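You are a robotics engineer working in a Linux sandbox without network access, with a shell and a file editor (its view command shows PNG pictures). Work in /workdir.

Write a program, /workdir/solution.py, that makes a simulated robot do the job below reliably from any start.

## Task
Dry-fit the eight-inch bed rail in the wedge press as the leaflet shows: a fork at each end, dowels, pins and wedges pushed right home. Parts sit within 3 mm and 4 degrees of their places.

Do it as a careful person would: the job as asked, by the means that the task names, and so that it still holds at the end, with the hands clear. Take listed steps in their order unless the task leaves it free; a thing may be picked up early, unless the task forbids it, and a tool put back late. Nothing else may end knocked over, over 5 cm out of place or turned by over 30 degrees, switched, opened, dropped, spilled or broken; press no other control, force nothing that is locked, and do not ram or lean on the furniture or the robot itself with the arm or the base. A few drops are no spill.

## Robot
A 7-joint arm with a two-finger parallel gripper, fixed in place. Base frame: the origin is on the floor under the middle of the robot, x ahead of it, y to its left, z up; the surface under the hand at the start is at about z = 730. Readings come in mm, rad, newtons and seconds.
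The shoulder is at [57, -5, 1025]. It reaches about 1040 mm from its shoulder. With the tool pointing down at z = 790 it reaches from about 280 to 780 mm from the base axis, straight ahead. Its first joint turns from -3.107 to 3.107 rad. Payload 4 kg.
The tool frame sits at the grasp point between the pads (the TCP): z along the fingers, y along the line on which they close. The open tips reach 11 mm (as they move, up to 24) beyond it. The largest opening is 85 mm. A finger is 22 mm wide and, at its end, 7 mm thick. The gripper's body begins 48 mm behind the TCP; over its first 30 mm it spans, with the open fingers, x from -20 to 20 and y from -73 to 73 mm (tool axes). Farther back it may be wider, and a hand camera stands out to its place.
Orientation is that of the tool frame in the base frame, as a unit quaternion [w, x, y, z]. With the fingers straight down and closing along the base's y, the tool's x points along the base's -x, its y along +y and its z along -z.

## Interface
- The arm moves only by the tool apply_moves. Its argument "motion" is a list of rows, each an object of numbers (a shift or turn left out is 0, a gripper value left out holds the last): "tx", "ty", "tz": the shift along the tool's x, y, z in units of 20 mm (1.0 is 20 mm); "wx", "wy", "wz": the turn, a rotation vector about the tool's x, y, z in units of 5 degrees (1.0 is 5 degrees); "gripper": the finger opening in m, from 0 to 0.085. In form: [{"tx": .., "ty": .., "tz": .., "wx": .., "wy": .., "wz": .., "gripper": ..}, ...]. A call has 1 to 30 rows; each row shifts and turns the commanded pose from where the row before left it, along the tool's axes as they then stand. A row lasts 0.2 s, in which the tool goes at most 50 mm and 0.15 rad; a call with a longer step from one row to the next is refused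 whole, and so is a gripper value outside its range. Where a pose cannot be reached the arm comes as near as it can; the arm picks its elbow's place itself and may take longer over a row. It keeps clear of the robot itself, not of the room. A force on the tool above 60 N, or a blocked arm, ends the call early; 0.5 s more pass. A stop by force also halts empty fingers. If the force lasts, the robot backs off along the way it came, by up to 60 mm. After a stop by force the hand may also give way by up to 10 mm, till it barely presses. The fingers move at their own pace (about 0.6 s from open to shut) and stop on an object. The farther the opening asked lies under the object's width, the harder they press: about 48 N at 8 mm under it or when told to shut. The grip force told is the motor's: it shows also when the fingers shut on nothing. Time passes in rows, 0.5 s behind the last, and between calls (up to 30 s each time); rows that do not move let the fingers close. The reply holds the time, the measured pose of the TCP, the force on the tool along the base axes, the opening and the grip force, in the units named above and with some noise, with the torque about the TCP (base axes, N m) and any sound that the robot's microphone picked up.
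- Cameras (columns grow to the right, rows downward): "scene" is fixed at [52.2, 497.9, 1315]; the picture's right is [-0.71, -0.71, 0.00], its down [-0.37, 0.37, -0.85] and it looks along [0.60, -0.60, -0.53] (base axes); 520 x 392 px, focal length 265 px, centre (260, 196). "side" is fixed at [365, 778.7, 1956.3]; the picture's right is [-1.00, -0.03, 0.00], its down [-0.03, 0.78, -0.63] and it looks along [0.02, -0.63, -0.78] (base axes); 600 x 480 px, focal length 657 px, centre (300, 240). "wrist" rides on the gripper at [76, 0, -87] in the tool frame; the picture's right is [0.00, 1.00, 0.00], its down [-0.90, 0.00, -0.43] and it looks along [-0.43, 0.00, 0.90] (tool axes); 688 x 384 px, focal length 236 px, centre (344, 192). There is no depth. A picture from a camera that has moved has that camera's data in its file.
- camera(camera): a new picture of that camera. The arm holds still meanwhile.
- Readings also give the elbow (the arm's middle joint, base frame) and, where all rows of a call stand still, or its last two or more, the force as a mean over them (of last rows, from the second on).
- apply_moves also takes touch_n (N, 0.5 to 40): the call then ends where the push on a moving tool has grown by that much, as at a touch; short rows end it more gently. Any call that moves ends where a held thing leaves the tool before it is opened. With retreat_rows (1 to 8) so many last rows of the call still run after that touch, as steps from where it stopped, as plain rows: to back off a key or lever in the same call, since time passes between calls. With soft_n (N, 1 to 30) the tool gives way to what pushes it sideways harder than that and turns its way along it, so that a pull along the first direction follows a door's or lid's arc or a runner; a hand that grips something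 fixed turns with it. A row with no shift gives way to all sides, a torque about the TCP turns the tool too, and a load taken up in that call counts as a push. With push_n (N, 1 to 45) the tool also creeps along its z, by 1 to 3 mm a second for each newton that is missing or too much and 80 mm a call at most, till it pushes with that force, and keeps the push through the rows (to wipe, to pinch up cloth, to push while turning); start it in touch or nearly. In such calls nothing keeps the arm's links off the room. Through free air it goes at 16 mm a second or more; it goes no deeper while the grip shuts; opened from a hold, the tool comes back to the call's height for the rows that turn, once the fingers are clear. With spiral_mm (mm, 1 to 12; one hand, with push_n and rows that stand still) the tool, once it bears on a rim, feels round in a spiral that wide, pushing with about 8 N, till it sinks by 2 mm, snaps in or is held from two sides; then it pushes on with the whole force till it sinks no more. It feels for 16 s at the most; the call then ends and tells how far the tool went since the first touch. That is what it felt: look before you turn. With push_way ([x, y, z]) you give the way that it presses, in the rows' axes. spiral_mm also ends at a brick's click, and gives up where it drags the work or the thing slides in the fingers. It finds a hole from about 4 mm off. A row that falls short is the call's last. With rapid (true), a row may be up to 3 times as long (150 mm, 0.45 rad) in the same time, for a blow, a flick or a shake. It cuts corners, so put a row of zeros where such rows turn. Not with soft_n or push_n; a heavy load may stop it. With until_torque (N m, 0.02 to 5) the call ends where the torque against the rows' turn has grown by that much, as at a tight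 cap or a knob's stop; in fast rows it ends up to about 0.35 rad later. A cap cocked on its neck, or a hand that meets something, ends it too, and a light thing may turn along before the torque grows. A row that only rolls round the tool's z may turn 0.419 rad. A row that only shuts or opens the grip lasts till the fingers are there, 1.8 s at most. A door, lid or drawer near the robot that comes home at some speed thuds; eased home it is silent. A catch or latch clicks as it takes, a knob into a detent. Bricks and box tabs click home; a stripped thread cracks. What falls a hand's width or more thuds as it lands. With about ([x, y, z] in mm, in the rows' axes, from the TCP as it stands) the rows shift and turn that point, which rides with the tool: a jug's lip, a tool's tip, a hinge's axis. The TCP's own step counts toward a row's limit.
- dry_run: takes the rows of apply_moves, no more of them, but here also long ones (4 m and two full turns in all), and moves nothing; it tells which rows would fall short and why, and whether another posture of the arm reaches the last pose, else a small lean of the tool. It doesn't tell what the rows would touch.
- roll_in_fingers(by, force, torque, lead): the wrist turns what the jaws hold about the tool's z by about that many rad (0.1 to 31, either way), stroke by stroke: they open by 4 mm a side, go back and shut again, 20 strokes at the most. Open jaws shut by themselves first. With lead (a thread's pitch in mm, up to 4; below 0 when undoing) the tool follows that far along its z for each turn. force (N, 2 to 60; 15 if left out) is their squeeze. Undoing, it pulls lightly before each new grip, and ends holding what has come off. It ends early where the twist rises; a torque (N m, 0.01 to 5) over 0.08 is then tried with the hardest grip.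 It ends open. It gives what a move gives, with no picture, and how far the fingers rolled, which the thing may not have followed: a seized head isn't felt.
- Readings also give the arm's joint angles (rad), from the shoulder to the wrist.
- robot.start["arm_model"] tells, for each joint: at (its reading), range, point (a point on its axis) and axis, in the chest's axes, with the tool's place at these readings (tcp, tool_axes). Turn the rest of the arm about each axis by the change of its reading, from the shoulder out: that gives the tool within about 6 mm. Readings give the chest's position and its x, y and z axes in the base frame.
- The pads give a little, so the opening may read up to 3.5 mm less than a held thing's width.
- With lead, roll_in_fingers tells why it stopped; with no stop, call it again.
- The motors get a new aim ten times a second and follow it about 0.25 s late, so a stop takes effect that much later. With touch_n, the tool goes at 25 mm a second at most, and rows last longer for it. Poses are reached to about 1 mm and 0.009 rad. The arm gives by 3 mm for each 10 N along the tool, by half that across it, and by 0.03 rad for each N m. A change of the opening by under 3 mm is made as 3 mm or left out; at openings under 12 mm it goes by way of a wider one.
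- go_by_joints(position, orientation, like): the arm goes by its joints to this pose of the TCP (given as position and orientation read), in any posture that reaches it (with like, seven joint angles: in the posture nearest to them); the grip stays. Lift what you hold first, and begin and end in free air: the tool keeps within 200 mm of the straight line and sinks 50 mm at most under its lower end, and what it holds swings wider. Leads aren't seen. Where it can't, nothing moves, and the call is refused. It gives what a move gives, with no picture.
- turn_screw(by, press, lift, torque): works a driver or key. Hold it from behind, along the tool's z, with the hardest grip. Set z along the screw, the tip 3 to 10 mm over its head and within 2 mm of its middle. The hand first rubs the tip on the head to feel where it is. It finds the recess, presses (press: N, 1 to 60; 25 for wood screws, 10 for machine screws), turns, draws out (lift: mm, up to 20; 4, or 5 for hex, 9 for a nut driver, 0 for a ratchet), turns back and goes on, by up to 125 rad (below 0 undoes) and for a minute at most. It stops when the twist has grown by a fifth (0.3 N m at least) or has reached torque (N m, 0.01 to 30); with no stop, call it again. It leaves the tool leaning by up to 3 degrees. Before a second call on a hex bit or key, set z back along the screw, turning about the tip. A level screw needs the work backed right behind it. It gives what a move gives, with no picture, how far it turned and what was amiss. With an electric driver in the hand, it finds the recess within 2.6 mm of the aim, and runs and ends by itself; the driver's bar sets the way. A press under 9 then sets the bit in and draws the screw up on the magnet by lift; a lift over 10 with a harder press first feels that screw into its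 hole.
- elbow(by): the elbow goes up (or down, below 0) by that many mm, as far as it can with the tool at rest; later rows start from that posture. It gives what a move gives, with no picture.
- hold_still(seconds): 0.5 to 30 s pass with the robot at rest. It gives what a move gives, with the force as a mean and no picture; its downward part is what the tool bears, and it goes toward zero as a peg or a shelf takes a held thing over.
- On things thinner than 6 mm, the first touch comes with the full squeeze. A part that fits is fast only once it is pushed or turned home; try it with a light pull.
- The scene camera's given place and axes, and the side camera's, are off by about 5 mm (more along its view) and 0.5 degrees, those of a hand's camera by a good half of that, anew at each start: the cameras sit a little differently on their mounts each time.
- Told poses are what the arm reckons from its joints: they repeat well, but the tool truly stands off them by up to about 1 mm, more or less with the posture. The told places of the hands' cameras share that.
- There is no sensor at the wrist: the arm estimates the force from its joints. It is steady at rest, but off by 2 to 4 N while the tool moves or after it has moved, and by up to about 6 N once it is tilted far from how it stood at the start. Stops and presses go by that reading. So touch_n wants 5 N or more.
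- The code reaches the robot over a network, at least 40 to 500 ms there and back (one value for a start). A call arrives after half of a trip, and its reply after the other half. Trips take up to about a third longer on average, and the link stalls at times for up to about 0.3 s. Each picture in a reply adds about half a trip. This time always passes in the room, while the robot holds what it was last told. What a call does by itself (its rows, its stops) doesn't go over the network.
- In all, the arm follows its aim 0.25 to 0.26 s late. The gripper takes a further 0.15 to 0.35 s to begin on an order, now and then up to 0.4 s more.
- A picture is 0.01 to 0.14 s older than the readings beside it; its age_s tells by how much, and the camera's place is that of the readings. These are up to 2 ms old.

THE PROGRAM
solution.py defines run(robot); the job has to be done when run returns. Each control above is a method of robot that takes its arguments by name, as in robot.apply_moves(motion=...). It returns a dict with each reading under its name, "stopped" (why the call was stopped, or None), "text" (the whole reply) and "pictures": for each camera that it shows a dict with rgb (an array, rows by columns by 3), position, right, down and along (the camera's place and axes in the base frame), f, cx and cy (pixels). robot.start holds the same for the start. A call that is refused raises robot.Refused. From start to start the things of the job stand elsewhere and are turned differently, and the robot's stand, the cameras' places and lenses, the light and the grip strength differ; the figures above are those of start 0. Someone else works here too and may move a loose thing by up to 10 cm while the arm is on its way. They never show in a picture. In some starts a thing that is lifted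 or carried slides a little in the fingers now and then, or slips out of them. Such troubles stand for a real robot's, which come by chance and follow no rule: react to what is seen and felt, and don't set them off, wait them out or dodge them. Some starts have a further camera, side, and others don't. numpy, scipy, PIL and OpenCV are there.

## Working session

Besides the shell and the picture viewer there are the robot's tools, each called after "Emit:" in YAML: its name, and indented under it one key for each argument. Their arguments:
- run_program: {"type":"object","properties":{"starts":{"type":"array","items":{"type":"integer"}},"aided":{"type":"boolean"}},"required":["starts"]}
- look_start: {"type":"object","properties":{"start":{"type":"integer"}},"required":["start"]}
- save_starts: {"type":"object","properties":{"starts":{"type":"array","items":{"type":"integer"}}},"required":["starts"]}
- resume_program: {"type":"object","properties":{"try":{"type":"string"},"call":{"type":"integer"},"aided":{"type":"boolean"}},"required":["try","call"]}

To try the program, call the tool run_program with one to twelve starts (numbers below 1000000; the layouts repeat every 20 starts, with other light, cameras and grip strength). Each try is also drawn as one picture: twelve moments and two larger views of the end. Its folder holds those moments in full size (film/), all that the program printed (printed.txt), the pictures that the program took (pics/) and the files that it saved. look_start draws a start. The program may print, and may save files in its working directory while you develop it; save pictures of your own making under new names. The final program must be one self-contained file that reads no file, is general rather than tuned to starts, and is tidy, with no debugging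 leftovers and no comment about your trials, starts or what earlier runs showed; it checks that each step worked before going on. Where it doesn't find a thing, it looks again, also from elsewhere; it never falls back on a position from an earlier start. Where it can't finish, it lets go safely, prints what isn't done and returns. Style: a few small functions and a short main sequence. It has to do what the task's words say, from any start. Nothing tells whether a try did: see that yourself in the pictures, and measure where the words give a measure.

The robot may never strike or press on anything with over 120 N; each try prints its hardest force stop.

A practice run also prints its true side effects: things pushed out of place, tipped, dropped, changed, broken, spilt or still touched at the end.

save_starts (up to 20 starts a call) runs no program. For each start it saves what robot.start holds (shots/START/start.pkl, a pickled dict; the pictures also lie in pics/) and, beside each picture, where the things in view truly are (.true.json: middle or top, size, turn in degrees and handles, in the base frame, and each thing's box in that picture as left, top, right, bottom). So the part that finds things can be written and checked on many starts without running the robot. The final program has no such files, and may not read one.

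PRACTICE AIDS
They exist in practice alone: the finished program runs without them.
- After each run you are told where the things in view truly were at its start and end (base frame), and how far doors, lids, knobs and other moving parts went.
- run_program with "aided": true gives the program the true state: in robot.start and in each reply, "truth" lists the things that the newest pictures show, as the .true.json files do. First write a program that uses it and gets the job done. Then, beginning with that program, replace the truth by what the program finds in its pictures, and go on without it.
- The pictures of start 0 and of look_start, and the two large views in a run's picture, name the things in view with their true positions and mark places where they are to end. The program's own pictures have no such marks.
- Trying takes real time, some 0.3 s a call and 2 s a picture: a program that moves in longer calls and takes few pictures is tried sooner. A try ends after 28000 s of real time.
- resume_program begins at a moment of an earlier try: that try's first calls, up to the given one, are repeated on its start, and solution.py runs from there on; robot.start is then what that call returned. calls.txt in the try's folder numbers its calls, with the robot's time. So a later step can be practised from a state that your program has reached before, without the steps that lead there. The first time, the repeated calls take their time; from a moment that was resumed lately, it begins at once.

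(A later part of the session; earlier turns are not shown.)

Emit:
run_program:
  starts: [500,501,502,503,504,505,506,507,508,509,510,511]

```text
start 500: the program ran to its end; ended at 904 s after 608 calls; force stops 1, the hardest at 60 N; side effects: none; picture: runs/049_start500/film.png
truly, at the start (base frame, mm): wide cherry board middle [445.0, 296.0, 805.0], turned 0.0 degrees; narrow cherry board middle [445.0, 224.0, 773.0], turned 0.0 degrees; shouldered batten middle [268.0, -85.0, 741.0], turned -90.0 degrees; walnut fork middle [396.0, -468.0, 782.0], turned 128.0 degrees; steel pin middle [445.0, -344.0, 755.0], turned -90.0 degrees; red wedge middle [371.0, -20.0, 740.0], turned 98.0 degrees; walnut fork middle [484.0, -497.0, 782.0], turned -67.0 degrees; steel pin middle [445.0, -397.0, 755.0], turned -90.0 degrees; red wedge middle [361.0, -191.0, 740.0], turned -109.0 degrees; fluted dowel middle [298.0, -346.0, 756.0], turned -90.0 degrees; fluted dowel middle [298.0, -390.0, 756.0], turned -90.0 degrees; fluted dowel middle [298.0, -434.0, 756.0], turned -90.0 degrees; fluted dowel middle [342.0, -346.0, 756.0], turned -90.0 degrees; fluted dowel middle [342.0, -390.0, 756.0], turned -90.0 degrees; fluted dowel middle [342.0, -434.0, 756.0], turned -90.0 degrees
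truly, at the end (base frame, mm): wide cherry board middle [467.0, -66.0, 815.0], turned -90.0 degrees; narrow cherry board middle [467.0, -66.0, 916.0], turned -90.0 degrees; shouldered batten middle [467.0, -65.0, 976.0], turned -90.0 degrees; walnut fork middle [467.0, 63.0, 913.0], turned -90.0 degrees; steel pin middle [461.0, 108.0, 1003.0], turned -91.0 degrees; red wedge middle [468.0, -233.0, 997.0], turned -90.0 degrees; walnut fork middle [467.0, -194.0, 913.0], turned -90.0 degrees; steel pin middle [461.0, -238.0, 1003.0], turned -90.0 degrees; red wedge middle [467.0, 103.0, 997.0], turned 90.0 degrees; fluted dowel middle [467.0, -186.0, 881.0], turned 61.0 degrees; fluted dowel middle [467.0, -138.0, 881.0], turned -31.0 degrees; fluted dowel middle [467.0, -90.0, 881.0], turned -91.0 degrees; fluted dowel middle [467.0, 54.0, 881.0], turned -60.0 degrees; fluted dowel middle [467.0, 6.0, 881.0], turned -151.0 degrees; fluted dowel middle [467.0, -42.0, 881.0], turned 139.0 degrees; rail leaflet middle [641.0, -476.0, 863.0], turned -91.0 degrees

start 501: the program ran to its end; ended at 1477 s after 852 calls; force stops 0; side effects: none; picture: runs/049_start501/film.png
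truly, at the start (base frame, mm): wide cherry board middle [595.0, -35.0, 805.0], turned -45.0 degrees; narrow cherry board middle [550.0, -210.0, 765.0], turned -94.0 degrees; shouldered batten middle [288.0, -117.0, 741.0], turned 54.0 degrees; walnut fork middle [40.0, -556.0, 782.0], turned -158.0 degrees; steel pin middle [143.0, -487.0, 755.0], turned -135.0 degrees; red wedge middle [347.0, -179.0, 740.0], turned 53.0 degrees; walnut fork middle [108.0, -610.0, 782.0], turned -133.0 degrees; steel pin middle [105.0, -524.0, 755.0], turned -135.0 degrees; red wedge middle [266.0, -278.0, 740.0], turned 47.0 degrees; fluted dowel middle [37.0, -385.0, 756.0], turned -135.0 degrees; fluted dowel middle [6.0, -416.0, 756.0], turned -135.0 degrees; fluted dowel middle [68.0, -416.0, 756.0], turned -135.0 degrees; fluted dowel middle [37.0, -447.0, 756.0], turned -135.0 degrees; fluted dowel middle [6.0, -478.0, 756.0], turned -135.0 degrees; rail leaflet middle [191.0, -723.0, 863.0], turned -136.0 degrees
truly, at the end (base frame, mm): wide cherry board middle [355.0, -305.0, 815.0], turned -135.0 degrees; narrow cherry board middle [355.0, -305.0, 916.0], turned -135.0 degrees; shouldered batten middle [355.0, -305.0, 976.0], turned -135.0 degrees; walnut fork middle [264.0, -397.0, 913.0], turned -135.0 degrees; steel pin middle [472.0, -179.0, 1003.0], turned -135.0 degrees; red wedge middle [473.0, -186.0, 997.0], turned 45.0 degrees; walnut fork middle [446.0, -215.0, 913.0], turned 45.0 degrees; steel pin middle [228.0, -423.0, 1003.0], turned 45.0 degrees; red wedge middle [236.0, -424.0, 997.0], turned -135.0 degrees; fluted dowel middle [270.0, -390.0, 881.0], turned 15.0 degrees; fluted dowel middle [440.0, -220.0, 881.0], turned 135.0 degrees; fluted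 dowel middle [372.0, -288.0, 881.0], turned -20.0 degrees; fluted dowel middle [304.0, -356.0, 881.0], turned -16.0 degrees; rail leaflet middle [191.0, -723.0, 863.0], turned -136.0 degrees
Trying again: the arm was stopped on its way: stopped in row 8: the held thing left the tool; the commanded pose is now the measured one.
Trying again: the wedge is not where it was.

start 502: the program ran to its end; ended at 987 s after 607 calls; force stops 1, the hardest at 60 N; side effects: none; picture: runs/049_start502/film.png
truly, at the start (base frame, mm): wide cherry board middle [701.0, -70.0, 805.0], turned -45.0 degrees; narrow cherry board middle [650.0, -121.0, 773.0], turned -45.0 degrees; shouldered batten middle [349.0, -193.0, 741.0], turned -135.0 degrees; walnut fork middle [106.0, -602.0, 782.0], turned -115.0 degrees; steel pin middle [249.0, -522.0, 755.0], turned -135.0 degrees; red wedge middle [463.0, -169.0, 740.0], turned 25.0 degrees; walnut fork middle [176.0, -664.0, 782.0], turned -133.0 degrees; steel pin middle [211.0, -560.0, 755.0], turned -135.0 degrees; red wedge middle [277.0, -351.0, 740.0], turned -140.0 degrees; fluted dowel middle [143.0, -420.0, 756.0], turned -135.0 degrees; fluted dowel middle [112.0, -451.0, 756.0], turned -135.0 degrees; fluted dowel middle [81.0, -482.0, 756.0], turned -135.0 degrees; fluted dowel middle [174.0, -451.0, 756.0], turned -135.0 degrees; fluted dowel middle [143.0, -482.0, 756.0], turned -135.0 degrees; fluted dowel middle [112.0, -513.0, 756.0], turned -135.0 degrees
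truly, at the end (base frame, mm): wide cherry board middle [462.0, -340.0, 815.0], turned 45.0 degrees; narrow cherry board middle [462.0, -340.0, 916.0], turned 45.0 degrees; shouldered batten middle [461.0, -340.0, 976.0], turned -135.0 degrees; walnut fork middle [552.0, -249.0, 913.0], turned 45.0 degrees; steel pin middle [335.0, -458.0, 1003.0], turned -135.0 degrees; red wedge middle [343.0, -460.0, 997.0], turned -135.0 degrees; walnut fork middle [370.0, -431.0, 913.0], turned -135.0 degrees; steel pin middle [579.0, -214.0, 1003.0], turned -135.0 degrees; red wedge middle [580.0, -222.0, 997.0], turned 45.0 degrees; fluted dowel middle [377.0, -425.0, 881.0], turned 16.0 degrees; fluted dowel middle [411.0, -391.0, 881.0], turned -75.0 degrees; fluted dowel middle [479.0, -323.0, 881.0], turned -86.0 degrees; fluted dowel middle [546.0, -255.0, 881.0], turned -104.0 degrees; fluted dowel middle [512.0, -289.0, 881.0], turned 116.0 degrees; fluted dowel middle [445.0, -357.0, 881.0], turned -45.0 degrees; rail leaflet middle [278.0, -764.0, 863.0], turned -135.0 degrees

start 503: the program ran to its end; ended at 965 s after 674 calls; force stops 1, the hardest at 60 N; side effects: none; picture: runs/049_start503/film.png
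truly, at the start (base frame, mm): wide cherry board middle [630.0, -141.0, 805.0], turned -45.0 degrees; narrow cherry board middle [579.0, -192.0, 773.0], turned -45.0 degrees; shouldered batten middle [277.0, -270.0, 741.0], turned -136.0 degrees; walnut fork middle [46.0, -688.0, 782.0], turned -125.0 degrees; steel pin middle [178.0, -593.0, 755.0], turned -135.0 degrees; red wedge middle [384.0, -250.0, 740.0], turned -133.0 degrees; walnut fork middle [102.0, -740.0, 782.0], turned -138.0 degrees; steel pin middle [140.0, -630.0, 755.0], turned -135.0 degrees; red wedge middle [188.0, -504.0, 740.0], turned 114.0 degrees
truly, at the end (base frame, mm): wide cherry board middle [391.0, -411.0, 815.0], turned -135.0 degrees; narrow cherry board middle [392.0, -411.0, 916.0], turned -135.0 degrees; shouldered batten middle [391.0, -412.0, 976.0], turned -135.0 degrees; walnut fork middle [482.0, -320.0, 913.0], turned 45.0 degrees; steel pin middle [507.0, -284.0, 1003.0], turned -136.0 degrees; red wedge middle [509.0, -292.0, 997.0], turned 45.0 degrees; walnut fork middle [300.0, -503.0, 913.0], turned -135.0 degrees; steel pin middle [263.0, -529.0, 1003.0], turned -133.0 degrees; red wedge middle [272.0, -531.0, 997.0], turned -135.0 degrees; rail leaflet middle [251.0, -790.0, 863.0], turned -135.0 degrees

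start 504: the program ran to its end; ended at 1200 s after 711 calls; force stops 2, the hardest at 60 N; side effects: none; picture: runs/049_start504/film.png
truly, at the start (base frame, mm): wide cherry board middle [595.0, -35.0, 805.0], turned -45.0 degrees; narrow cherry board middle [544.0, -85.0, 773.0], turned -45.0 degrees; shouldered batten middle [239.0, -193.0, 741.0], turned -132.0 degrees; walnut fork middle [-15.0, -549.0, 782.0], turned -111.0 degrees; steel pin middle [143.0, -487.0, 755.0], turned -135.0 degrees; red wedge middle [341.0, -177.0, 740.0], turned 45.0 degrees; walnut fork middle [36.0, -594.0, 782.0], turned -147.0 degrees; steel pin middle [105.0, -524.0, 755.0], turned -135.0 degrees; red wedge middle [261.0, -263.0, 740.0], turned -130.0 degrees; fluted dowel middle [37.0, -385.0, 756.0], turned -135.0 degrees; fluted dowel middle [6.0, -416.0, 756.0], turned -135.0 degrees; fluted dowel middle [-25.0, -447.0, 756.0], turned -135.0 degrees; fluted dowel middle [68.0, -416.0, 756.0], turned -135.0 degrees; fluted dowel middle [37.0, -447.0, 756.0], turned -135.0 degrees; fluted dowel middle [6.0, -478.0, 756.0], turned -135.0 degrees
truly, at the end (base frame, mm): wide cherry board middle [356.0, -305.0, 815.0], turned -135.0 degrees; narrow cherry board middle [356.0, -305.0, 916.0], turned -135.0 degrees; shouldered batten middle [355.0, -305.0, 976.0], turned -135.0 degrees; walnut fork middle [447.0, -214.0, 913.0], turned 45.0 degrees; steel pin middle [228.0, -423.0, 1003.0], turned -135.0 degrees; red wedge middle [474.0, -187.0, 997.0], turned 45.0 degrees; walnut fork middle [264.0, -397.0, 913.0], turned -135.0 degrees; steel pin middle [473.0, -179.0, 1003.0], turned -135.0 degrees; red wedge middle [237.0, -425.0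, 997.0], turned -135.0 degrees; rail leaflet middle [157.0, -760.0, 863.0], turned -135.0 degrees
Trying again: the wedge is not where it was.

start 505: the program ran to its end; ended at 1064 s after 640 calls; force stops 0; side effects: none; picture: runs/049_start505/film.png
truly, at the start (base frame, mm): wide cherry board middle [665.0, -35.0, 805.0], turned -45.0 degrees; narrow cherry board middle [614.0, -86.0, 773.0], turned -45.0 degrees; shouldered batten middle [260.0, -201.0, 741.0], turned 48.0 degrees; walnut fork middle [87.0, -546.0, 782.0], turned -117.0 degrees; steel pin middle [213.0, -487.0, 755.0], turned -135.0 degrees; red wedge middle [408.0, -157.0, 740.0], turned 38.0 degrees; walnut fork middle [159.0, -616.0, 782.0], turned -124.0 degrees; steel pin middle [176.0, -524.0, 755.0], turned -135.0 degrees; red wedge middle [325.0, -258.0, 740.0], turned -136.0 degrees; fluted dowel middle [107.0, -385.0, 756.0], turned -135.0 degrees; fluted dowel middle [76.0, -416.0, 756.0], turned -135.0 degrees; fluted dowel middle [45.0, -447.0, 756.0], turned -135.0 degrees; fluted dowel middle [139.0, -416.0, 756.0], turned -135.0 degrees; fluted dowel middle [107.0, -447.0, 756.0], turned -135.0 degrees; fluted dowel middle [76.0, -478.0, 756.0], turned -135.0 degrees
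truly, at the end (base frame, mm): wide cherry board middle [426.0, -305.0, 815.0], turned 45.0 degrees; narrow cherry board middle [426.0, -305.0, 916.0], turned 45.0 degrees; shouldered batten middle [426.0, -305.0, 976.0], turned -135.0 degrees; walnut fork middle [517.0, -214.0, 913.0], turned 45.0 degrees; steel pin middle [299.0, -423.0, 1003.0], turned -135.0 degrees; red wedge middle [544.0, -187.0, 997.0], turned 45.0 degrees; walnut fork middle [334.0, -397.0, 913.0], turned -135.0 degrees; steel pin middle [543.0, -179.0, 1003.0], turned -135.0 degrees; red wedge middle [307.0, -425.0, 997.0], turned -135.0 degrees; fluted dowel middle [342.0, -390.0, 881.0], turned 18.0 degrees; fluted dowel middle [375.0, -356.0, 881.0], turned -76.0 degrees; fluted dowel middle [443.0, -288.0, 881.0], turned 46.0 degrees; fluted dowel middle [511.0, -220.0, 881.0], turned -104.0 degrees; fluted dowel middle [477.0, -254.0, 881.0], turned 165.0 degrees; fluted dowel middle [409.0, -322.0, 881.0], turned -47.0 degrees; rail leaflet middle [243.0, -731.0, 863.0], turned -135.0 degrees
Trying again: the wedge is not where it was.

start 506: the program ran to its end; ended at 927 s after 595 calls; force stops 0; side effects: none; picture: runs/049_start506/film.png
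truly, at the start (base frame, mm): wide cherry board middle [495.0, 396.0, 805.0], turned 0.0 degrees; narrow cherry board middle [495.0, 324.0, 773.0], turned 0.0 degrees; shouldered batten middle [319.0, 33.0, 741.0], turned -91.0 degrees; walnut fork middle [365.0, -391.0, 782.0], turned -94.0 degrees; steel pin middle [495.0, -244.0, 755.0], turned -90.0 degrees; red wedge middle [410.0, 22.0, 740.0], turned 91.0 degrees; walnut fork middle [485.0, -386.0, 782.0], turned -72.0 degrees; steel pin middle [495.0, -297.0, 755.0], turned -90.0 degrees; red wedge middle [403.0, -131.0, 740.0], turned -125.0 degrees; fluted dowel middle [348.0, -246.0, 756.0], turned -90.0 degrees; fluted dowel middle [348.0, -290.0, 756.0], turned -90.0 degrees; fluted dowel middle [348.0, -334.0, 756.0], turned -90.0 degrees; fluted dowel middle [392.0, -246.0, 756.0], turned -90.0 degrees; fluted dowel middle [392.0, -290.0, 756.0], turned -90.0 degrees; fluted dowel middle [392.0, -334.0, 756.0], turned -90.0 degrees
truly, at the end (base frame, mm): wide cherry board middle [517.0, 35.0, 815.0], turned 90.0 degrees; narrow cherry board middle [517.0, 35.0, 916.0], turned 90.0 degrees; shouldered batten middle [517.0, 36.0, 976.0], turned -90.0 degrees; walnut fork middle [517.0, -94.0, 913.0], turned -90.0 degrees; steel pin middle [510.0, 207.0, 1003.0], turned -90.0 degrees; red wedge middle [517.0, -133.0, 997.0], turned -90.0 degrees; walnut fork middle [517.0, 165.0, 913.0], turned 90.0 degrees; steel pin middle [510.0, -138.0, 1003.0], turned -89.0 degrees; red wedge middle [517.0, 203.0, 997.0], turned 90.0 degrees; fluted dowel middle [517.0, -85.0, 881.0], turned 29.0 degrees; fluted dowel middle [517.0, -37.0, 881.0], turned -30.0 degrees; fluted dowel middle [517.0, 11.0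, 881.0], turned 90.0 degrees; fluted dowel middle [517.0, 155.0, 881.0], turned -60.0 degrees; fluted dowel middle [517.0, 107.0, 881.0], turned -150.0 degrees; fluted dowel middle [517.0, 59.0, 881.0], turned 90.0 degrees; rail leaflet middle [692.0, -372.0, 863.0], turned -92.0 degrees

start 507: the program ran to its end; ended at 432 s after 263 calls; force stops 0; side effects: none; picture: runs/049_start507/film.png
truly, at the start (base frame, mm): wide cherry board middle [445.0, 346.0, 805.0], turned 0.0 degrees; narrow cherry board middle [445.0, 274.0, 773.0], turned 0.0 degrees; shouldered batten middle [289.0, -13.0, 741.0], turned -86.0 degrees; walnut fork middle [404.0, -446.0, 782.0], turned -108.0 degrees; steel pin middle [445.0, -294.0, 755.0], turned -90.0 degrees; red wedge middle [378.0, 71.0, 740.0], turned 123.0 degrees; walnut fork middle [474.0, -461.0, 782.0], turned -102.0 degrees; steel pin middle [445.0, -347.0, 755.0], turned -90.0 degrees; red wedge middle [360.0, -153.0, 740.0], turned -82.0 degrees; fluted dowel middle [298.0, -296.0, 756.0], turned -90.0 degrees; fluted dowel middle [298.0, -340.0, 756.0], turned -90.0 degrees; fluted dowel middle [298.0, -384.0, 756.0], turned -90.0 degrees; fluted dowel middle [342.0, -296.0, 756.0], turned -90.0 degrees; fluted dowel middle [342.0, -340.0, 756.0], turned -90.0 degrees; fluted dowel middle [342.0, -384.0, 756.0], turned -90.0 degrees
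truly, at the end (base frame, mm): wide cherry board middle [467.0, -12.0, 835.0], turned -90.0 degrees; narrow cherry board middle [445.0, 274.0, 773.0], turned 0.0 degrees; shouldered batten middle [289.0, -13.0, 741.0], turned -86.0 degrees; walnut fork middle [404.0, -446.0, 782.0], turned -108.0 degrees; steel pin middle [445.0, -294.0, 755.0], turned -90.0 degrees; red wedge middle [378.0, 71.0, 740.0], turned 123.0 degrees; walnut fork middle [474.0, -461.0, 782.0], turned -102.0 degrees; steel pin middle [445.0, -347.0, 755.0], turned -90.0 degrees; red wedge middle [360.0, -153.0, 740.0], turned -82.0 degrees; fluted dowel middle [298.0, -296.0, 756.0], turned -90.0 degrees; fluted dowel middle [342.0, -384.0, 756.0], turned -90.0 degrees
Trying again: the wide board met something on its way.
Trying again: the arm was stopped on its way: stopped in row 1: the held thing left the tool; the commanded pose is now the measured one.
Trying again: the wide board has slid too far in the fingers.
Trying again: the wide board doesn't go in.
Trying again: the wide board met something on its way.
Trying again: the wide board met something on its way.
Trying again: the wide board met something on its way.
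Stopped: the wide board doesn't go home. Not fitted: wide board, dowel, dowel, dowel, dowel, dowel, dowel, narrow board, fork, fork, batten, pin, pin, wedge, wedge.

start 508: the program ran to its end; ended at 983 s after 645 calls; force stops 0; side effects: none; picture: runs/049_start508/film.png
truly, at the start (base frame, mm): wide cherry board middle [545.0, 246.0, 805.0], turned 0.0 degrees; narrow cherry board middle [545.0, 174.0, 773.0], turned 0.0 degrees; shouldered batten middle [381.0, -96.0, 741.0], turned -90.0 degrees; walnut fork middle [447.0, -551.0, 782.0], turned -108.0 degrees; steel pin middle [545.0, -394.0, 755.0], turned -90.0 degrees; red wedge middle [456.0, 62.0, 740.0], turned -101.0 degrees; walnut fork middle [569.0, -538.0, 782.0], turned -118.0 degrees; steel pin middle [545.0, -447.0, 755.0], turned -90.0 degrees; red wedge middle [459.0, -183.0, 740.0], turned -79.0 degrees; fluted dowel middle [398.0, -396.0, 756.0], turned -90.0 degrees; fluted dowel middle [398.0, -440.0, 756.0], turned -90.0 degrees; fluted dowel middle [398.0, -484.0, 756.0], turned -90.0 degrees; fluted dowel middle [442.0, -396.0, 756.0], turned -90.0 degrees; fluted dowel middle [442.0, -440.0, 756.0], turned -90.0 degrees; fluted dowel middle [442.0, -484.0, 756.0], turned -90.0 degrees
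truly, at the end (base frame, mm): wide cherry board middle [567.0, -116.0, 815.0], turned -90.0 degrees; narrow cherry board middle [567.0, -117.0, 916.0], turned -90.0 degrees; shouldered batten middle [567.0, -116.0, 976.0], turned -90.0 degrees; walnut fork middle [567.0, 13.0, 913.0], turned 90.0 degrees; steel pin middle [561.0, 57.0, 1003.0], turned -90.0 degrees; red wedge middle [567.0, 53.0, 997.0], turned 90.0 degrees; walnut fork middle [567.0, -243.0, 913.0], turned -90.0 degrees; steel pin middle [561.0, -288.0, 1003.0], turned -90.0 degrees; red wedge middle [568.0, -283.0, 997.0], turned -90.0 degrees; fluted dowel middle [567.0, -236.0, 881.0], turned 60.0 degrees; fluted dowel middle [567.0, -188.0, 881.0], turned -31.0 degrees; fluted dowel middle [567.0, -140.0, 881.0], turned -90.0 degrees; fluted dowel middle [567.0, 4.0, 881.0], turned -61.0 degrees; fluted dowel middle [567.0, -44.0, 881.0], turned -151.0 degrees; fluted dowel middle [567.0, -92.0, 881.0], turned -90.0 degrees; rail leaflet middle [739.0, -545.0, 863.0], turned -90.0 degrees
Trying again: the wedge is not where it was.

start 509: the program ran to its end; ended at 1182 s after 668 calls; force stops 0; side effects: none; picture: runs/049_start509/film.png
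truly, at the start (base frame, mm): wide cherry board middle [595.0, -105.0, 805.0], turned -45.0 degrees; narrow cherry board middle [658.0, -99.0, 765.0], turned -46.0 degrees; shouldered batten middle [252.0, -243.0, 741.0], turned -140.0 degrees; walnut fork middle [60.0, -612.0, 782.0], turned -140.0 degrees; steel pin middle [143.0, -557.0, 755.0], turned -135.0 degrees; red wedge middle [339.0, -251.0, 740.0], turned 43.0 degrees; walnut fork middle [7.0, -641.0, 782.0], turned -158.0 degrees; steel pin middle [105.0, -595.0, 755.0], turned -135.0 degrees; red wedge middle [220.0, -378.0, 740.0], turned -140.0 degrees; fluted dowel middle [37.0, -455.0, 756.0], turned -135.0 degrees; fluted dowel middle [6.0, -486.0, 756.0], turned -135.0 degrees; fluted dowel middle [-25.0, -518.0, 756.0], turned -135.0 degrees; fluted dowel middle [68.0, -486.0, 756.0], turned -135.0 degrees; fluted dowel middle [37.0, -518.0, 756.0], turned -135.0 degrees; fluted dowel middle [6.0, -549.0, 756.0], turned -135.0 degrees
truly, at the end (base frame, mm): wide cherry board middle [354.0, -377.0, 815.0], turned -135.0 degrees; narrow cherry board middle [354.0, -376.0, 916.0], turned -135.0 degrees; shouldered batten middle [355.0, -375.0, 976.0], turned -135.0 degrees; walnut fork middle [447.0, -284.0, 913.0], turned 45.0 degrees; steel pin middle [472.0, -249.0, 1003.0], turned -135.0 degrees; red wedge middle [474.0, -257.0, 997.0], turned 45.0 degrees; walnut fork middle [264.0, -467.0, 913.0], turned -135.0 degrees; steel pin middle [229.0, -494.0, 1003.0], turned -135.0 degrees; red wedge middle [237.0, -495.0, 997.0], turned -135.0 degrees; fluted dowel middle [270.0, -462.0, 881.0], turned 15.0 degrees; fluted dowel middle [303.0, -428.0, 881.0], turned -76.0 degrees;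 fluted dowel middle [337.0, -394.0, 881.0], turned -135.0 degrees; fluted dowel middle [439.0, -292.0, 881.0], turned -105.0 degrees; fluted dowel middle [405.0, -326.0, 881.0], turned 164.0 degrees; fluted dowel middle [371.0, -360.0, 881.0], turned 134.0 degrees; rail leaflet middle [172.0, -802.0, 863.0], turned -135.0 degrees

start 510: the program ran to its end; ended at 967 s after 597 calls; force stops 1, the hardest at 60 N; side effects: none; picture: runs/049_start510/film.png
truly, at the start (base frame, mm): wide cherry board middle [395.0, 246.0, 805.0], turned 0.0 degrees; narrow cherry board middle [395.0, 174.0, 773.0], turned 0.0 degrees; shouldered batten middle [254.0, -129.0, 741.0], turned -89.0 degrees; walnut fork middle [314.0, -547.0, 782.0], turned -75.0 degrees; steel pin middle [395.0, -394.0, 755.0], turned -90.0 degrees; red wedge middle [323.0, -63.0, 740.0], turned -115.0 degrees; walnut fork middle [420.0, -541.0, 782.0], turned -84.0 degrees; steel pin middle [395.0, -447.0, 755.0], turned -90.0 degrees; red wedge middle [323.0, -279.0, 740.0], turned 117.0 degrees; fluted dowel middle [248.0, -396.0, 756.0], turned -90.0 degrees; fluted dowel middle [248.0, -440.0, 756.0], turned -90.0 degrees; fluted dowel middle [248.0, -484.0, 756.0], turned -90.0 degrees; fluted dowel middle [292.0, -396.0, 756.0], turned -90.0 degrees; fluted dowel middle [292.0, -440.0, 756.0], turned -90.0 degrees; fluted dowel middle [292.0, -484.0, 756.0], turned -90.0 degrees
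truly, at the end (base frame, mm): wide cherry board middle [417.0, -116.0, 815.0], turned -90.0 degrees; narrow cherry board middle [417.0, -116.0, 916.0], turned -90.0 degrees; shouldered batten middle [416.0, -115.0, 976.0], turned -90.0 degrees; walnut fork middle [417.0, 13.0, 913.0], turned 90.0 degrees; steel pin middle [411.0, 57.0, 1003.0], turned -90.0 degrees; red wedge middle [418.0, 53.0, 997.0], turned 90.0 degrees; walnut fork middle [417.0, -244.0, 913.0], turned -90.0 degrees; steel pin middle [410.0, -288.0, 1003.0], turned -90.0 degrees; red wedge middle [417.0, -283.0, 997.0], turned -90.0 degrees; fluted dowel middle [417.0, -236.0, 881.0], turned 60.0 degrees; fluted dowel middle [417.0, -188.0, 881.0], turned 151.0 degrees; fluted dowel middle [417.0, -140.0, 881.0], turned -90.0 degrees; fluted dowel middle [417.0, 4.0, 881.0], turned -60.0 degrees; fluted dowel middle [417.0, -44.0, 881.0], turned -150.0 degrees; fluted dowel middle [417.0, -92.0, 881.0], turned -90.0 degrees; rail leaflet middle [586.0, -520.0, 863.0], turned -90.0 degrees

start 511: the program ran to its end; ended at 1194 s after 798 calls; force stops 1, the hardest at 60 N; side effects: none; picture: runs/049_start511/film.png
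truly, at the start (base frame, mm): wide cherry board middle [445.0, 346.0, 805.0], turned 0.0 degrees; narrow cherry board middle [624.0, 44.0, 765.0], turned 83.0 degrees; shouldered batten middle [276.0, 28.0, 741.0], turned -89.0 degrees; walnut fork middle [366.0, -439.0, 782.0], turned -84.0 degrees; steel pin middle [445.0, -294.0, 755.0], turned -90.0 degrees; red wedge middle [348.0, 143.0, 740.0], turned 117.0 degrees; walnut fork middle [431.0, -414.0, 782.0], turned -94.0 degrees; steel pin middle [445.0, -347.0, 755.0], turned -90.0 degrees; red wedge middle [358.0, -168.0, 740.0], turned -114.0 degrees; fluted dowel middle [298.0, -296.0, 756.0], turned -90.0 degrees; fluted dowel middle [298.0, -340.0, 756.0], turned -90.0 degrees; fluted dowel middle [298.0, -384.0, 756.0], turned -90.0 degrees; fluted dowel middle [342.0, -296.0, 756.0], turned -90.0 degrees; fluted dowel middle [342.0, -340.0, 756.0], turned -90.0 degrees; fluted dowel middle [342.0, -384.0, 756.0], turned -90.0 degrees
truly, at the end (base frame, mm): wide cherry board middle [467.0, -16.0, 815.0], turned -90.0 degrees; narrow cherry board middle [467.0, -16.0, 916.0], turned 90.0 degrees; shouldered batten middle [467.0, -14.0, 976.0], turned 90.0 degrees; walnut fork middle [468.0, -145.0, 913.0], turned -90.0 degrees; steel pin middle [461.0, 157.0, 1003.0], turned -90.0 degrees; red wedge middle [468.0, -183.0, 997.0], turned -90.0 degrees; walnut fork middle [467.0, 114.0, 913.0], turned 90.0 degrees; steel pin middle [460.0, -188.0, 1003.0], turned -90.0 degrees; red wedge middle [467.0, 153.0, 997.0], turned 90.0 degrees; fluted dowel middle [467.0, 8.0, 881.0], turned -141.0 degrees; fluted dowel middle [467.0, 104.0, 881.0], turned 135.0 degrees; fluted dowel middle [467.0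, 56.0, 881.0], turned -90.0 degrees; fluted dowel middle [467.0, -136.0, 881.0], turned 120.0 degrees; fluted dowel middle [467.0, -88.0, 881.0], turned 30.0 degrees; fluted dowel middle [467.0, -40.0, 881.0], turned -120.0 degrees; rail leaflet middle [643.0, -421.0, 863.0], turned -89.0 degrees
Trying again: the arm was stopped on its way: stopped in row 8: the held thing left the tool; the commanded pose is now the measured one.
Trying again: the arm was stopped on its way: stopped in row 8: the held thing left the tool; the commanded pose is now the measured one.
```

View /workdir/runs/049_start507/film.png

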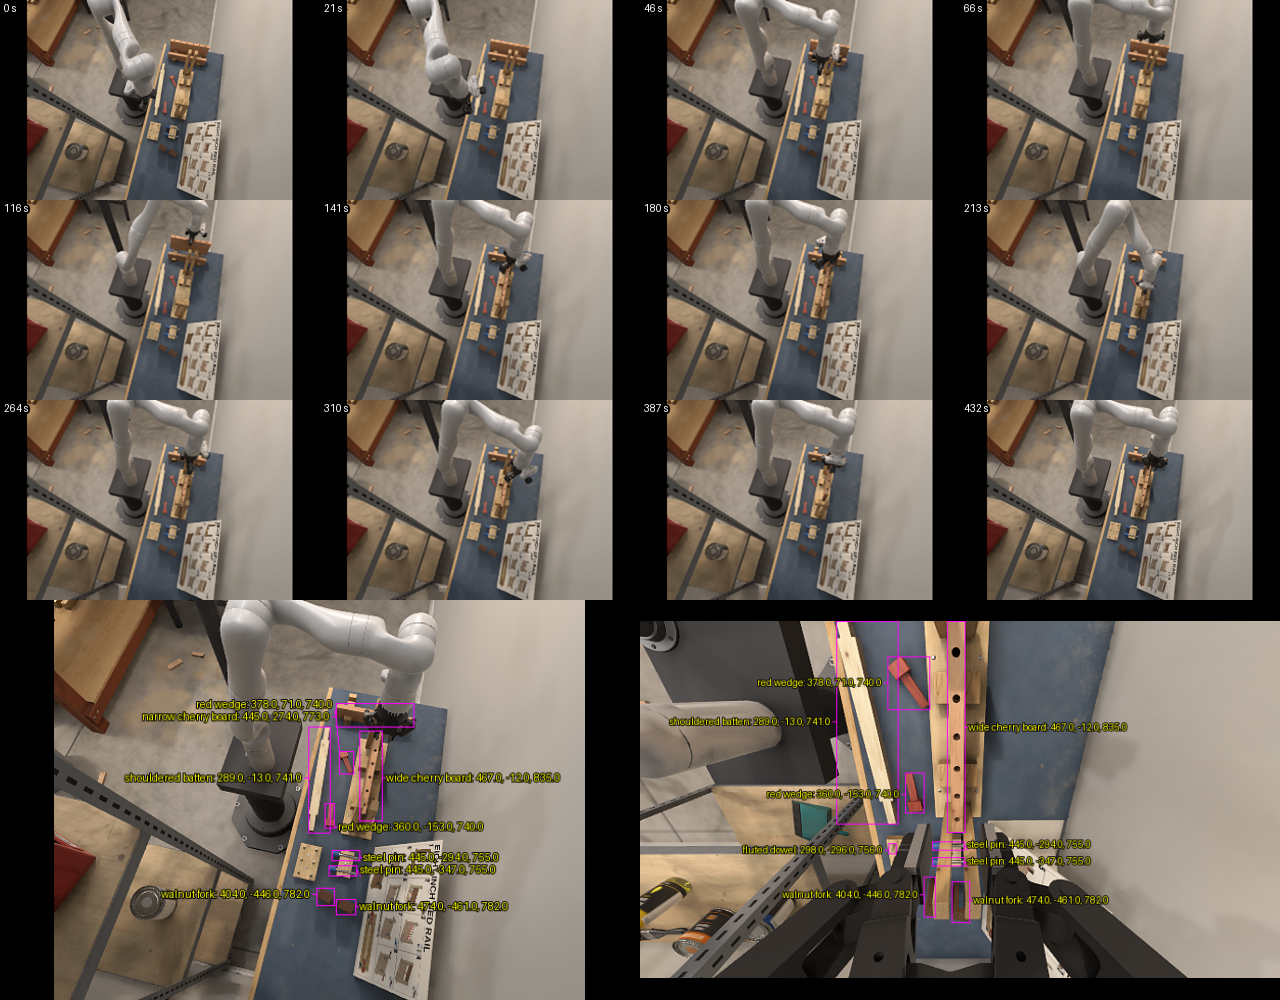

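```bash
cd /workdir; ls runs/049_start507 runs/049_start507/pics | head -120 | tr '\n' ' '; cut -c1-170 runs/049_start507/calls.txt | sed -n 50,135p; cat pp.py
```

```text
runs/049_start507: calls.txt film film.png pics printed.txt solution.py  runs/049_start507/pics: 000_scene.json 000_scene.png 000_side.json 000_side.png 000_wrist.json 000_wrist.png 003_wrist.json 003_wrist.png 008_wrist.json 008_wrist.png 013_wrist.json 013_wrist.png 020_wrist.json 020_wrist.png 022_wrist.json 022_wrist.png 026_wrist.json 026_wrist.png 029_wrist.json 029_wrist.png 032_wrist.json 032_wrist.png 037_wrist.json 037_wrist.png 040_wrist.json 040_wrist.png 044_wrist.json 044_wrist.png 047_wrist.json 047_wrist.png 052_wrist.json 052_wrist.png 057_wrist.json 057_wrist.png 064_wrist.json 064_wrist.png 069_wrist.json 069_wrist.png 072_wrist.json 072_wrist.png 076_wrist.json 076_wrist.png 083_wrist.json 083_wrist.png 098_wrist.json 098_wrist.png 101_wrist.json 101_wrist.png 105_wrist.json 105_wrist.png 109_wrist.json 109_wrist.png 118_wrist.json 118_wrist.png 121_wrist.json 121_wrist.png 124_wrist.json 124_wrist.png 129_wrist.json 129_wrist.png 136_wrist.json 136_wrist.png 141_wrist.json 141_wrist.png 145_wrist.json 145_wrist.png 148_wrist.json 148_wrist.png 154_wrist.json 154_wrist.png 156_wrist.json 156_wrist.png 159_wrist.json 159_wrist.png 163_wrist.json 163_wrist.png 167_wrist.json 167_wrist.png 170_wrist.json 170_wrist.png 173_wrist.json 173_wrist.png 185_wrist.json 185_wrist.png 188_wrist.json 188_wrist.png 192_wrist.json 192_wrist.png 195_wrist.json 195_wrist.png 203_wrist.json 203_wrist.png 206_wrist.json 206_wrist.png 209_wrist.json 209_wrist.png 214_wrist.json 214_wrist.png 220_wrist.json 220_wrist.png 225_wrist.json 225_wrist.png 228_wrist.json 228_wrist.png 231_wrist.json 231_wrist.png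 239_wrist.json 239_wrist.png 241_wrist.json 241_wrist.png 243_wrist.json 50 103.3 s apply_moves
51 104.8 s apply_moves
52 104.9 s camera
53 107.2 s apply_moves
54 109.5 s apply_moves
55 110.5 s apply_moves
56 110.6 s camera
57 113.0 s apply_moves
58 114.4 s apply_moves
59 114.5 s camera
60 115.7 s apply_moves
61 116.5 s apply_moves
62 116.5 s camera
63 120.3 s apply_moves
64 122.5 s apply_moves
65 124.8 s apply_moves
66 127.0 s apply_moves
67 128.0 s apply_moves
68 128.1 s camera
69 132.3 s apply_moves
70 133.7 s elbow
71 134.4 s apply_moves
72 135.3 s elbow
73 137.4 s apply_moves
74 138.8 s apply_moves
75 141.1 s apply_moves
76 143.4 s apply_moves
77 145.6 s apply_moves
78 147.9 s apply_moves
79 149.5 s apply_moves
80 149.6 s camera
81 151.9 s apply_moves
82 153.9 s apply_moves
83 154.0 s camera
84 156.3 s apply_moves
85 158.3 s apply_moves
86 158.3 s camera
87 159.9 s elbow
88 162.0 s apply_moves
89 164.0 s apply_moves
90 164.1 s camera
91 170.3 s apply_moves
92 172.5 s apply_moves
93 174.6 s apply_moves
94 176.8 s apply_moves
95 179.0 s apply_moves
96 180.2 s apply_moves
97 180.2 s camera
98 182.6 s apply_moves
99 184.5 s apply_moves
100 184.6 s camera
101 186.9 s apply_moves
102 188.9 s apply_moves
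103 189.0 s camera
104 190.6 s elbow
105 192.8 s apply_moves
106 194.8 s apply_moves
107 194.8 s camera
108 196.8 s apply_moves
109 199.1 s apply_moves
110 201.3 s apply_moves
111 203.5 s apply_moves
112 204.2 s apply_moves
113 204.3 s camera
114 206.8 s apply_moves
115 209.1 s apply_moves
116 209.9 s elbow
117 210.9 s apply_moves
118 210.9 s camera
119 213.4 s apply_moves
120 214.8 s apply_moves
121 214.8 s camera
122 216.7 s apply_moves
123 217.6 s apply_moves
124 217.6 s camera
125 220.7 s elbow
126 223.0 s apply_moves
127 225.2 s apply_moves
128 227.3 s apply_moves
129 227.4 s camera
130 229.8 s apply_moves
131 229.8 s camera
132 233.2 s apply_moves
133 233.9 s apply_moves
134 234.0 s camera
135 237.2 s apply_moves
import sys,cv2,numpy as np
run,scale,cols=sys.argv[1],float(sys.argv[2]),int(sys.argv[3]); ims=[]
for n in sys.argv[4:]:
    im=cv2.imread(f'runs/{run}/pics/{int(n):03d}_wrist.png'); im=cv2.resize(im,None,fx=scale,fy=scale,interpolation=cv2.INTER_AREA if scale<1 else cv2.INTER_CUBIC)
    cv2.putText(im,n,(5,20),0,0.7,(0,255,255),2); ims.append(im)
while len(ims)%cols: ims.append(ims[0]*0)
cv2.imwrite('v/t.png',np.vstack([np.hstack(ims[i:i+cols]) for i in range(0,len(ims),cols)]))
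```

```bash
cd /workdir && python pp.py 049_start507 0.7 3 64 69 72 76 83 98 101 105 109 118 121 124 129 136 141 && cat src/d_vision.py
```

```text
# ---------------------------------------------------------------- seeing

def camera_pose(picture):
    pose = frame(picture["position"])
    pose[:3, :3] = Rotation.from_matrix(np.c_[picture["right"], picture["down"], picture["along"]]).as_matrix()
    return pose


class View:
    """A picture of the hand camera, with the pose of the tool that it was taken from."""

    def __init__(self, picture, tool, opening):
        self.tool, self.focal = tool, picture["f"]
        self.centre = np.array([picture["cx"], picture["cy"]]) - 0.5
        self.light = cv2.GaussianBlur((picture["rgb"] / np.float32(255)) ** 2.2, (0, 0), 0.6)
        self.tones = np.log(self.light + 0.002) @ TONES
        self.size = np.array(self.light.shape[1::-1])
        self.hand = Thing("hand", gripper_shape(round(opening)), pose=tool)

    def pixels(self, points):
        """Where points that are given in the camera's frame lie in the picture."""
        return points[..., :2] / np.maximum(points[..., 2:], 1) * self.focal + self.centre

    def shows(self, points):
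        pixels = self.pixels(points)
        return (points[:, 2] > 20) & np.all((pixels > 3) & (pixels < self.size - 4), 1)

    def index(self, pixels):
        return pixels.round().astype(int) @ (1, self.size[0])

    def blank(self, image, shape, pose):
        """Clear the pixels of a shape that has this pose in the camera's frame."""
        for corners in (apply(pose, solid.corners) for solid in shape.solids):
            if corners[:, 2].min() > 2:
                cv2.fillConvexPoly(image, cv2.convexHull(self.pixels(corners).astype(np.int32)), 0)

    def sample(self, image, pixels, kind=cv2.INTER_LINEAR):
        return cv2.remap(image, pixels.astype(np.float32), None, kind, borderMode=cv2.BORDER_REPLICATE)

    def edges_near(self, pixels, normals, reach):
        """Offset and sharpness of the likeliest edge on the normal through each pixel."""
        steps = np.arange(-reach - 1, reach + 1.01, 0.5)
        lines = pixels[:, None] + steps[:, None] * normals[:, None]
        light = sum(self.sample(self.light, lines + k * normals[:, None, ::-1] * (1, -1), cv2.INTER_CUBIC)
                    for k in (-1, 0, 1)) / 3
        slope, contrast = [norm(v[:, 2:] - v[:, :-2], axis=2) for v in (light, 255 * np.abs(light) ** (1 / 2.2))]
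        peaks = (slope[:, 1:-1] >= slope[:, :-2]) & (slope[:, 1:-1] > slope[:, 2:])
        merit = peaks * np.minimum(contrast[:, 1:-1], 30) * np.exp(-(steps[2:-2] / reach) ** 2)
        rows, best = np.arange(len(pixels)), merit.argmax(1)
        a, b, c = (slope[rows, best + k] for k in range(3))
        offsets = steps[best + 2] + np.clip(0.25 * (a - c) / (a - 2 * b + c - 1e-9), -0.5, 0.5)
        return offsets, np.clip((contrast[rows, best + 1] - 4) / 14, 0, 1) * (merit.max(1) > 0)


class Sight:
    """Finds the things in views. It knows them all, as they hide each other."""

    def __init__(self, things, mount):
        self.things, self.told_mount, self.mount = things, mount, mount
        self.cast, self.clarity = np.zeros(3, np.float32), 1.0

    def in_camera(self, thing, view):
        return inv(view.tool @ self.mount) @ thing.pose_at(view.tool)

    def unhidden(self, points, view):
        """Which of these points in the camera's frame can be seen."""
        clear = view.shows(points)
        for thing in [view.hand] + [t for t in self.things if t.pose is not None]:
            back = inv(self.in_camera(thing, view))
            if clear.any():
                clear[clear] = ~thing.shape.hides(apply(back, points[clear]), back[:3, 3])
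        return clear

    def visible_edges(self, thing, view):
        pose = self.in_camera(thing, view)
        facing = thing.shape.facing(inv(pose)[:3, 3])
        return facing[self.unhidden(apply(pose, thing.shape.points[facing]), view)]

    def measure(self, thing, seen, reach, pivot):
        """For edge points: how they move with the thing and the mount, their offset, sharpness and length."""
        shape, rows = thing.shape, [np.zeros((0, 15))]
        for view, chosen in seen:
            if len(chosen):
                pose = self.in_camera(thing, view)
                points = apply(pose, shape.points[chosen])
                pixels = view.pixels(points)
                along = (view.pixels(points + 0.1 * shape.tangents[chosen] @ pose[:3, :3].T) - pixels) * 10
                normals = unit(along)[:, ::-1] * (-1, 1)
                pull = np.c_[normals, -np.sum(normals * points[:, :2], 1) / points[:, 2]] * view.focal / points[:, 2:]
                own, arms = pull @ (pose @ pivot)[:3, :3], apply(inv(pivot), shape.points[chosen])
                rows.append(np.c_[own, np.radians(np.cross(arms, own)), -pull, np.radians(np.cross(pull, points)),
                                  *view.edges_near(pixels, normals, reach),
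                                  norm(along, axis=1) * shape.lengths[chosen]])
        return np.vstack(rows)[:, :12], *np.vstack(rows)[:, 12:].T

    def refine(self, thing, views, slack, reaches=(6, 4, 2.5, 1.5, 1.5), mount_slack=(1e-4, 1e-4)):
        """Fit the thing's pose to the edges. The slack tells how far it may be off, along and about level axes."""
        start, mount, step = thing.pose if thing.grip is None else thing.grip, self.mount, np.zeros(12)
        pivot, stiffness = thing.pivot(views[0].tool), np.diag(np.r_[slack, np.repeat(mount_slack, 3)] ** -2.0)
        for turn, reach in enumerate(reaches):
            if turn % 3 == 0:
                seen = [(view, self.visible_edges(thing, view)) for view in views]
            moves, offsets, sharpness, lengths = self.measure(thing, seen, reach, pivot)
            change = np.zeros(12)
            for scale in (2, 1, 0.5, 0.3):
                misses = (offsets - moves @ change) / (reach * scale)
                weighted = moves.T * sharpness * lengths / (1 + misses ** 2) ** 2 / (1.2 + lengths.sum() / 400)
                change = np.linalg.solve(weighted @ moves + stiffness, weighted @ offsets - stiffness @ step)
            step += change
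            thing.put(start @ pivot @ frame(step[:3], step[3:6]) @ inv(pivot))
            self.mount = mount @ frame(step[6:9], step[9:])

    def merit(self, thing, views, axis=None):
        """The share of the thing's edges that is found, or of those that tell its place along an axis."""
        seen = [(view, self.visible_edges(thing, view)) for view in views]
        moves, offsets, sharpness, lengths = self.measure(thing, seen, 1.5, thing.pivot(views[0].tool))
        if axis is not None:
            lengths = lengths * np.abs(moves[:, axis]) / np.abs(moves[:, axis]).max(initial=1e-6)
        found = np.minimum(2 * sharpness, 1) * (np.abs(offsets) < 0.8)
        return found @ lengths / (lengths.sum() + (20 if axis is None else 4)) / self.clarity

    def refit_held(self, part, view):
        """Fit a part in the fingers. It is taken to have slid down or swung only where that fits much better."""
        before, pivot, play = part.grip, part.pivot(view.tool), part.hold.play
        self.refine(part, [view], (0.2 * play, 0.3, 0.2, 0.01, 0.05, 0.1), (2.5, 1.5, 1.5))
        fits = [(self.merit(part, [view], 2) + 0.17, part.grip)]
        for drop, swing in itertools.product(range(0, 47 if part.long else 22, 5), (0, 6 * play, -6 * play)):
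            part.grip = before @ pivot @ spin(y=swing) @ shift(z=-drop) @ inv(pivot)
            slack = 0.3 if part.long else 8 * play, 0.4, 3, 0.01, 0.05 + 3 * play, 0.1
            self.refine(part, [view], slack, (8, 6, 4, 2.5, 1.5, 1.5))
            move = np.abs(unframe(inv(before @ pivot) @ part.grip @ pivot))
            doubt = (min(move[2], 8) + min(move[4], 5) / max(play, 0.25)) / 100
            fits.append((self.merit(part, [view], 2) - doubt, part.grip))
        part.grip = max(fits, key=lambda fit: fit[0])[1]

    def balance(self, views):
        """Learn the colour cast and the brightness from the mat, the bluest wide area at the bench's height."""
        points, tones = np.mgrid[0:700:15, -700:400:15, BENCH_Z:BENCH_Z + 1].reshape(3, -1).T, []
        for view in views:
            seen = apply(inv(view.tool @ self.mount), points)
            columns, rows = view.pixels(seen[self.unhidden(seen, view)]).astype(int).T
            tones.append(view.tones[rows, columns])
        tones = np.vstack(tones)
        warmth = tones[:, 0] + tones[:, 1]
        self.cast = np.median(tones[warmth < np.percentile(warmth, 8) + 0.25], 0) - np.float32(MAT_TONE)

    def likeness(self, view, colour):
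        """How well each pixel matches the colour, which bleaches where it is too bright for the camera."""
        logs = np.minimum((np.linspace(*colour, 16) + self.cast) @ inv(TONES), 0)
        level = view.tones @ inv(TONES).sum(1)
        expected = np.dstack([np.interp(level, logs.sum(1), tone) for tone in (logs @ TONES).T])
        spread = 0.1 + 0.06 * abs(colour[0][0]), 0.1 + 0.04 * abs(colour[0][1]), 0.35
        return np.float32(1 / (1 + (np.sum(((view.tones - expected) / spread) ** 2, 2) / 5) ** 3))

    def open_pixels(self, view, sought):
        """The pixels that show neither the hand nor a known thing that may hide the one sought."""
        mask = np.ones(view.light.shape[:2], np.float32)
        for thing in [view.hand] + [t for t in self.things if t.pose is not None and t is not sought]:
            if thing.hides_others:
                view.blank(mask, thing.shape, self.in_camera(thing, view))
        return mask

    def colour_slices(self, thing, views, planes, cells):
        """On each plane: how well the views agree that the thing's colour is there."""
        totals = np.zeros((len(planes), cells[1], cells[0], 2), np.float32)
        for view in views:
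            mask = self.open_pixels(view, thing)
            layers = np.dstack([mask * (1 - self.likeness(view, thing.colour)), mask])
            for total, plane in zip(totals, planes):
                rays = (inv(view.tool @ self.mount) @ plane)[:3, [0, 1, 3]]
                warp = np.vstack([rays[:2] * view.focal + np.outer(view.centre, rays[2]), rays[2]])
                ahead = rays[2, 0] * np.arange(cells[0]) + rays[2, 1] * np.arange(cells[1])[:, None] + rays[2, 2] > 20
                total += ahead[..., None] * cv2.warpPerspective(
                    layers, warp, cells, flags=cv2.INTER_LINEAR | cv2.WARP_INVERSE_MAP)
        return np.clip((totals[..., 1] - 1.5 * totals[..., 0] + 0.1) / (totals[..., 1] + 0.3), 0, 1)

    def guesses(self, thing, views, ground, span, rest, earlier=()):
        """Poses on the ground, at most span from its origin, where the colour has the thing's outline.

        Colour that earlier views show as well counts for less."""
        body = thing.shape.painted
        corners = apply(rest, body.corners)
        radius, low, high = norm(corners[:, :2], axis=1).max(), corners[:, 2].min(), corners[:, 2].max()
        cell, heights = np.clip(radius / 14, 1.5, 4), low + (high - low) * np.array([0.05, 0.5, 0.93])
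        half, n = np.ceil(np.divide(span, cell)).astype(int), int(radius / cell) + 5
        planes = [ground @ shift(*-half * cell, z) @ np.diag([cell, cell, 1, 1]) for z in heights]
        slices = self.colour_slices(thing, views, planes, tuple(2 * half + 1))
        if earlier:
            slices *= 1 - 0.6 * self.colour_slices(thing, earlier, planes, tuple(2 * half + 1))
        grid = np.mgrid[-n:n + 1, -n:n + 1][::-1].reshape(2, -1).T * cell
        gaps = [body.distance(apply(inv(rest), np.c_[grid, np.full(len(grid), z)])).reshape(2 * n + 1, -1)
                for z in heights]
        masks = [(gap < 0, (gap > cell) & (gap < 4 * cell)) for gap in gaps]
        kernels = [np.float32(inside / inside.sum() - ring / ring.sum()) for inside, ring in masks]
        found = []
        for yaw in np.linspace(0, 360, int(3.2 * radius / cell), endpoint=False):
            turn = cv2.getRotationMatrix2D((n, n), -yaw, 1)
            score = np.mean([cv2.filter2D(layer, -1, cv2.warpAffine(kernel, turn, kernel.shape))
                             for layer, kernel in zip(slices, kernels)], 0)
            peaks = np.argwhere((score >= cv2.dilate(score, np.ones((9, 9)))) & (score > max(0.12, 0.6 * score.max())))
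            found += [(score[row, column], ground @ frame((*((column, row) - half) * cell, 0), (0, 0, yaw)) @ rest)
                      for row, column in peaks[np.argsort(-score[tuple(peaks.T)])[:4]]]
        return found

    def clues(self, thing, view):
        """Maps of what no known thing explains: edges in each of eight directions, and the thing's colour."""
        known, colour = np.zeros(view.light.shape[:2], np.uint8), self.likeness(view, thing.colour)
        for other in (t for t in self.things if t.pose is not None and t is not thing):
            pose = self.in_camera(other, view)
            for pixel in view.pixels(apply(pose, other.shape.points[self.visible_edges(other, view)])):
                cv2.circle(known, pixel.round().astype(int), 1, 1, 2)
            if other.name == thing.name:
                view.blank(colour, other.shape.painted, pose)
        dx, dy = [cv2.Sobel(255 * view.light ** (1 / 2.2), -1, *order, scale=1 / 8) for order in ((1, 0), (0, 1))]
        slopes = np.array([norm(dx * np.sin(angle) - dy * np.cos(angle), axis=2) for angle in np.arange(8) * np.pi / 8])
        edges = np.float32(np.clip((slopes - 2 * np.roll(slopes, 4, 0) - 2) / 8, 0, 1) * (1 - known))
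        return np.array([cv2.blur(cv2.dilate(layer, np.ones((3, 3))), (3, 3)) for layer in edges] + [colour])

    def stencil(self, thing, view):
        """Where 32 edge points and the flesh of the thing lie in the maps of clues, counted from its core."""
        shape, pose = thing.shape, self.in_camera(thing, view)
        facing = shape.facing(inv(pose)[:3, 3])
        a, b = [view.pixels(apply(pose, shape.points[facing] + k * shape.tangents[facing])) for k in (0, 0.1)]
        lengths = np.cumsum(norm(b - a, axis=1) * shape.lengths[facing])
        chosen = np.searchsorted(lengths, (np.arange(32) + 0.5) / 32 * lengths[-1])
        layers = np.r_[np.round(heading((b - a)[chosen].T) / 22.5) % 8, np.full(len(shape.flesh), 8)]
        pixels = np.vstack([a[chosen], view.pixels(apply(pose, shape.flesh))]) - view.pixels(apply(pose, shape.core))
        return layers.astype(int) * view.size.prod() + view.index(pixels)

    def tumbled(self, part, views, places):
        """Poses in any turn, with the part's core at one of the places, where its colour and edges show."""
        maps, found = [self.clues(part, view) for view in views], []
        seen = [apply(inv(view.tool @ self.mount), places) for view in views]
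        at = np.array([view.index(view.pixels(points)) * view.shows(points) for view, points in zip(views, seen)])
        tint = np.array([layers[8].flat[index] * (index > 0) for layers, index in zip(maps, at)])
        keep = np.flatnonzero(tint.sum(0) > 1.2)
        weights = np.array([self.unhidden(points[keep], view) for view, points in zip(views, seen)])
        weights = weights / (weights.sum(0) + 0.5)
        tinted = np.sum(tint[:, keep] * weights, 0) > 0.55
        keep, weights = keep[tinted], weights[:, tinted]
        tiles = np.round(places[keep] / 60) @ (1, 100, 10000)
        turns = np.random.default_rng(0).normal(size=(int(part.shape.radius ** 2 / (4 if part.axis.any() else 2)), 4))
        for tile, turn in itertools.product(set(tiles), Rotation.from_quat(turns).as_rotvec(degrees=True)):
            some, rest = keep[tiles == tile], spin(*turn) @ frame(-part.shape.core)
            part.pose, score = frame(places[some].mean(0)) @ rest, np.zeros(len(some))
            for view, layers, index, weight in zip(views, maps, at, weights[:, tiles == tile]):
                if weight.any() and self.in_camera(part, view)[2, 3] > 2 * part.shape.radius:
                    hits = layers.take(index[some, None] + self.stencil(part, view), mode="clip")
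                    score += weight * hits[:, :32].mean(1) * hits[:, 32:].mean(1)
            found.append((score.max(), frame(places[some[score.argmax()]]) @ rest))
        return found

    def ranked(self, thing, views, guesses, slack=(10, 10, 2, 0.03, 0.03, 10), tries=6):
        """Fit the thing from the best of these guesses that differ. Gives merits and poses, the best first."""
        fits, tried = [], []
        for score, thing.pose in sorted(guesses, key=lambda guess: -guess[0]):
            if not any(map(thing.lies_as, tried)):
                tried.append(thing.pose)
                self.refine(thing, views, slack, (8, 6, 5, 4, 3, 2.5, 1.5, 1.5))
                fits.append((score ** 0.25 * self.merit(thing, views), thing.pose))
            if len(fits) == tries:
                break
        return sorted(fits, key=lambda fit: -fit[0])

    def search(self, thing, views, ground, span):
        """Set the thing to its likeliest pose as it is laid out on the ground. Gives the merit of that pose."""
        fits = self.ranked(thing, views, self.guesses(thing, views, ground, span, thing.rest))
        merit, thing.pose = fits[0] if fits else (0, None)
        return merit

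    def fit_freely(self, part, views):
        """Fit a part that may lie in any way."""
        self.refine(part, views, (5, 5, 5, 10, 10, 10), (8, 6, 4, 3, 2.5, 1.5, 1.5))
        part.lay()
        self.refine(part, views, (5, 5, 5, 0.03, 0.03, 10), (3, 2, 1.5))
```

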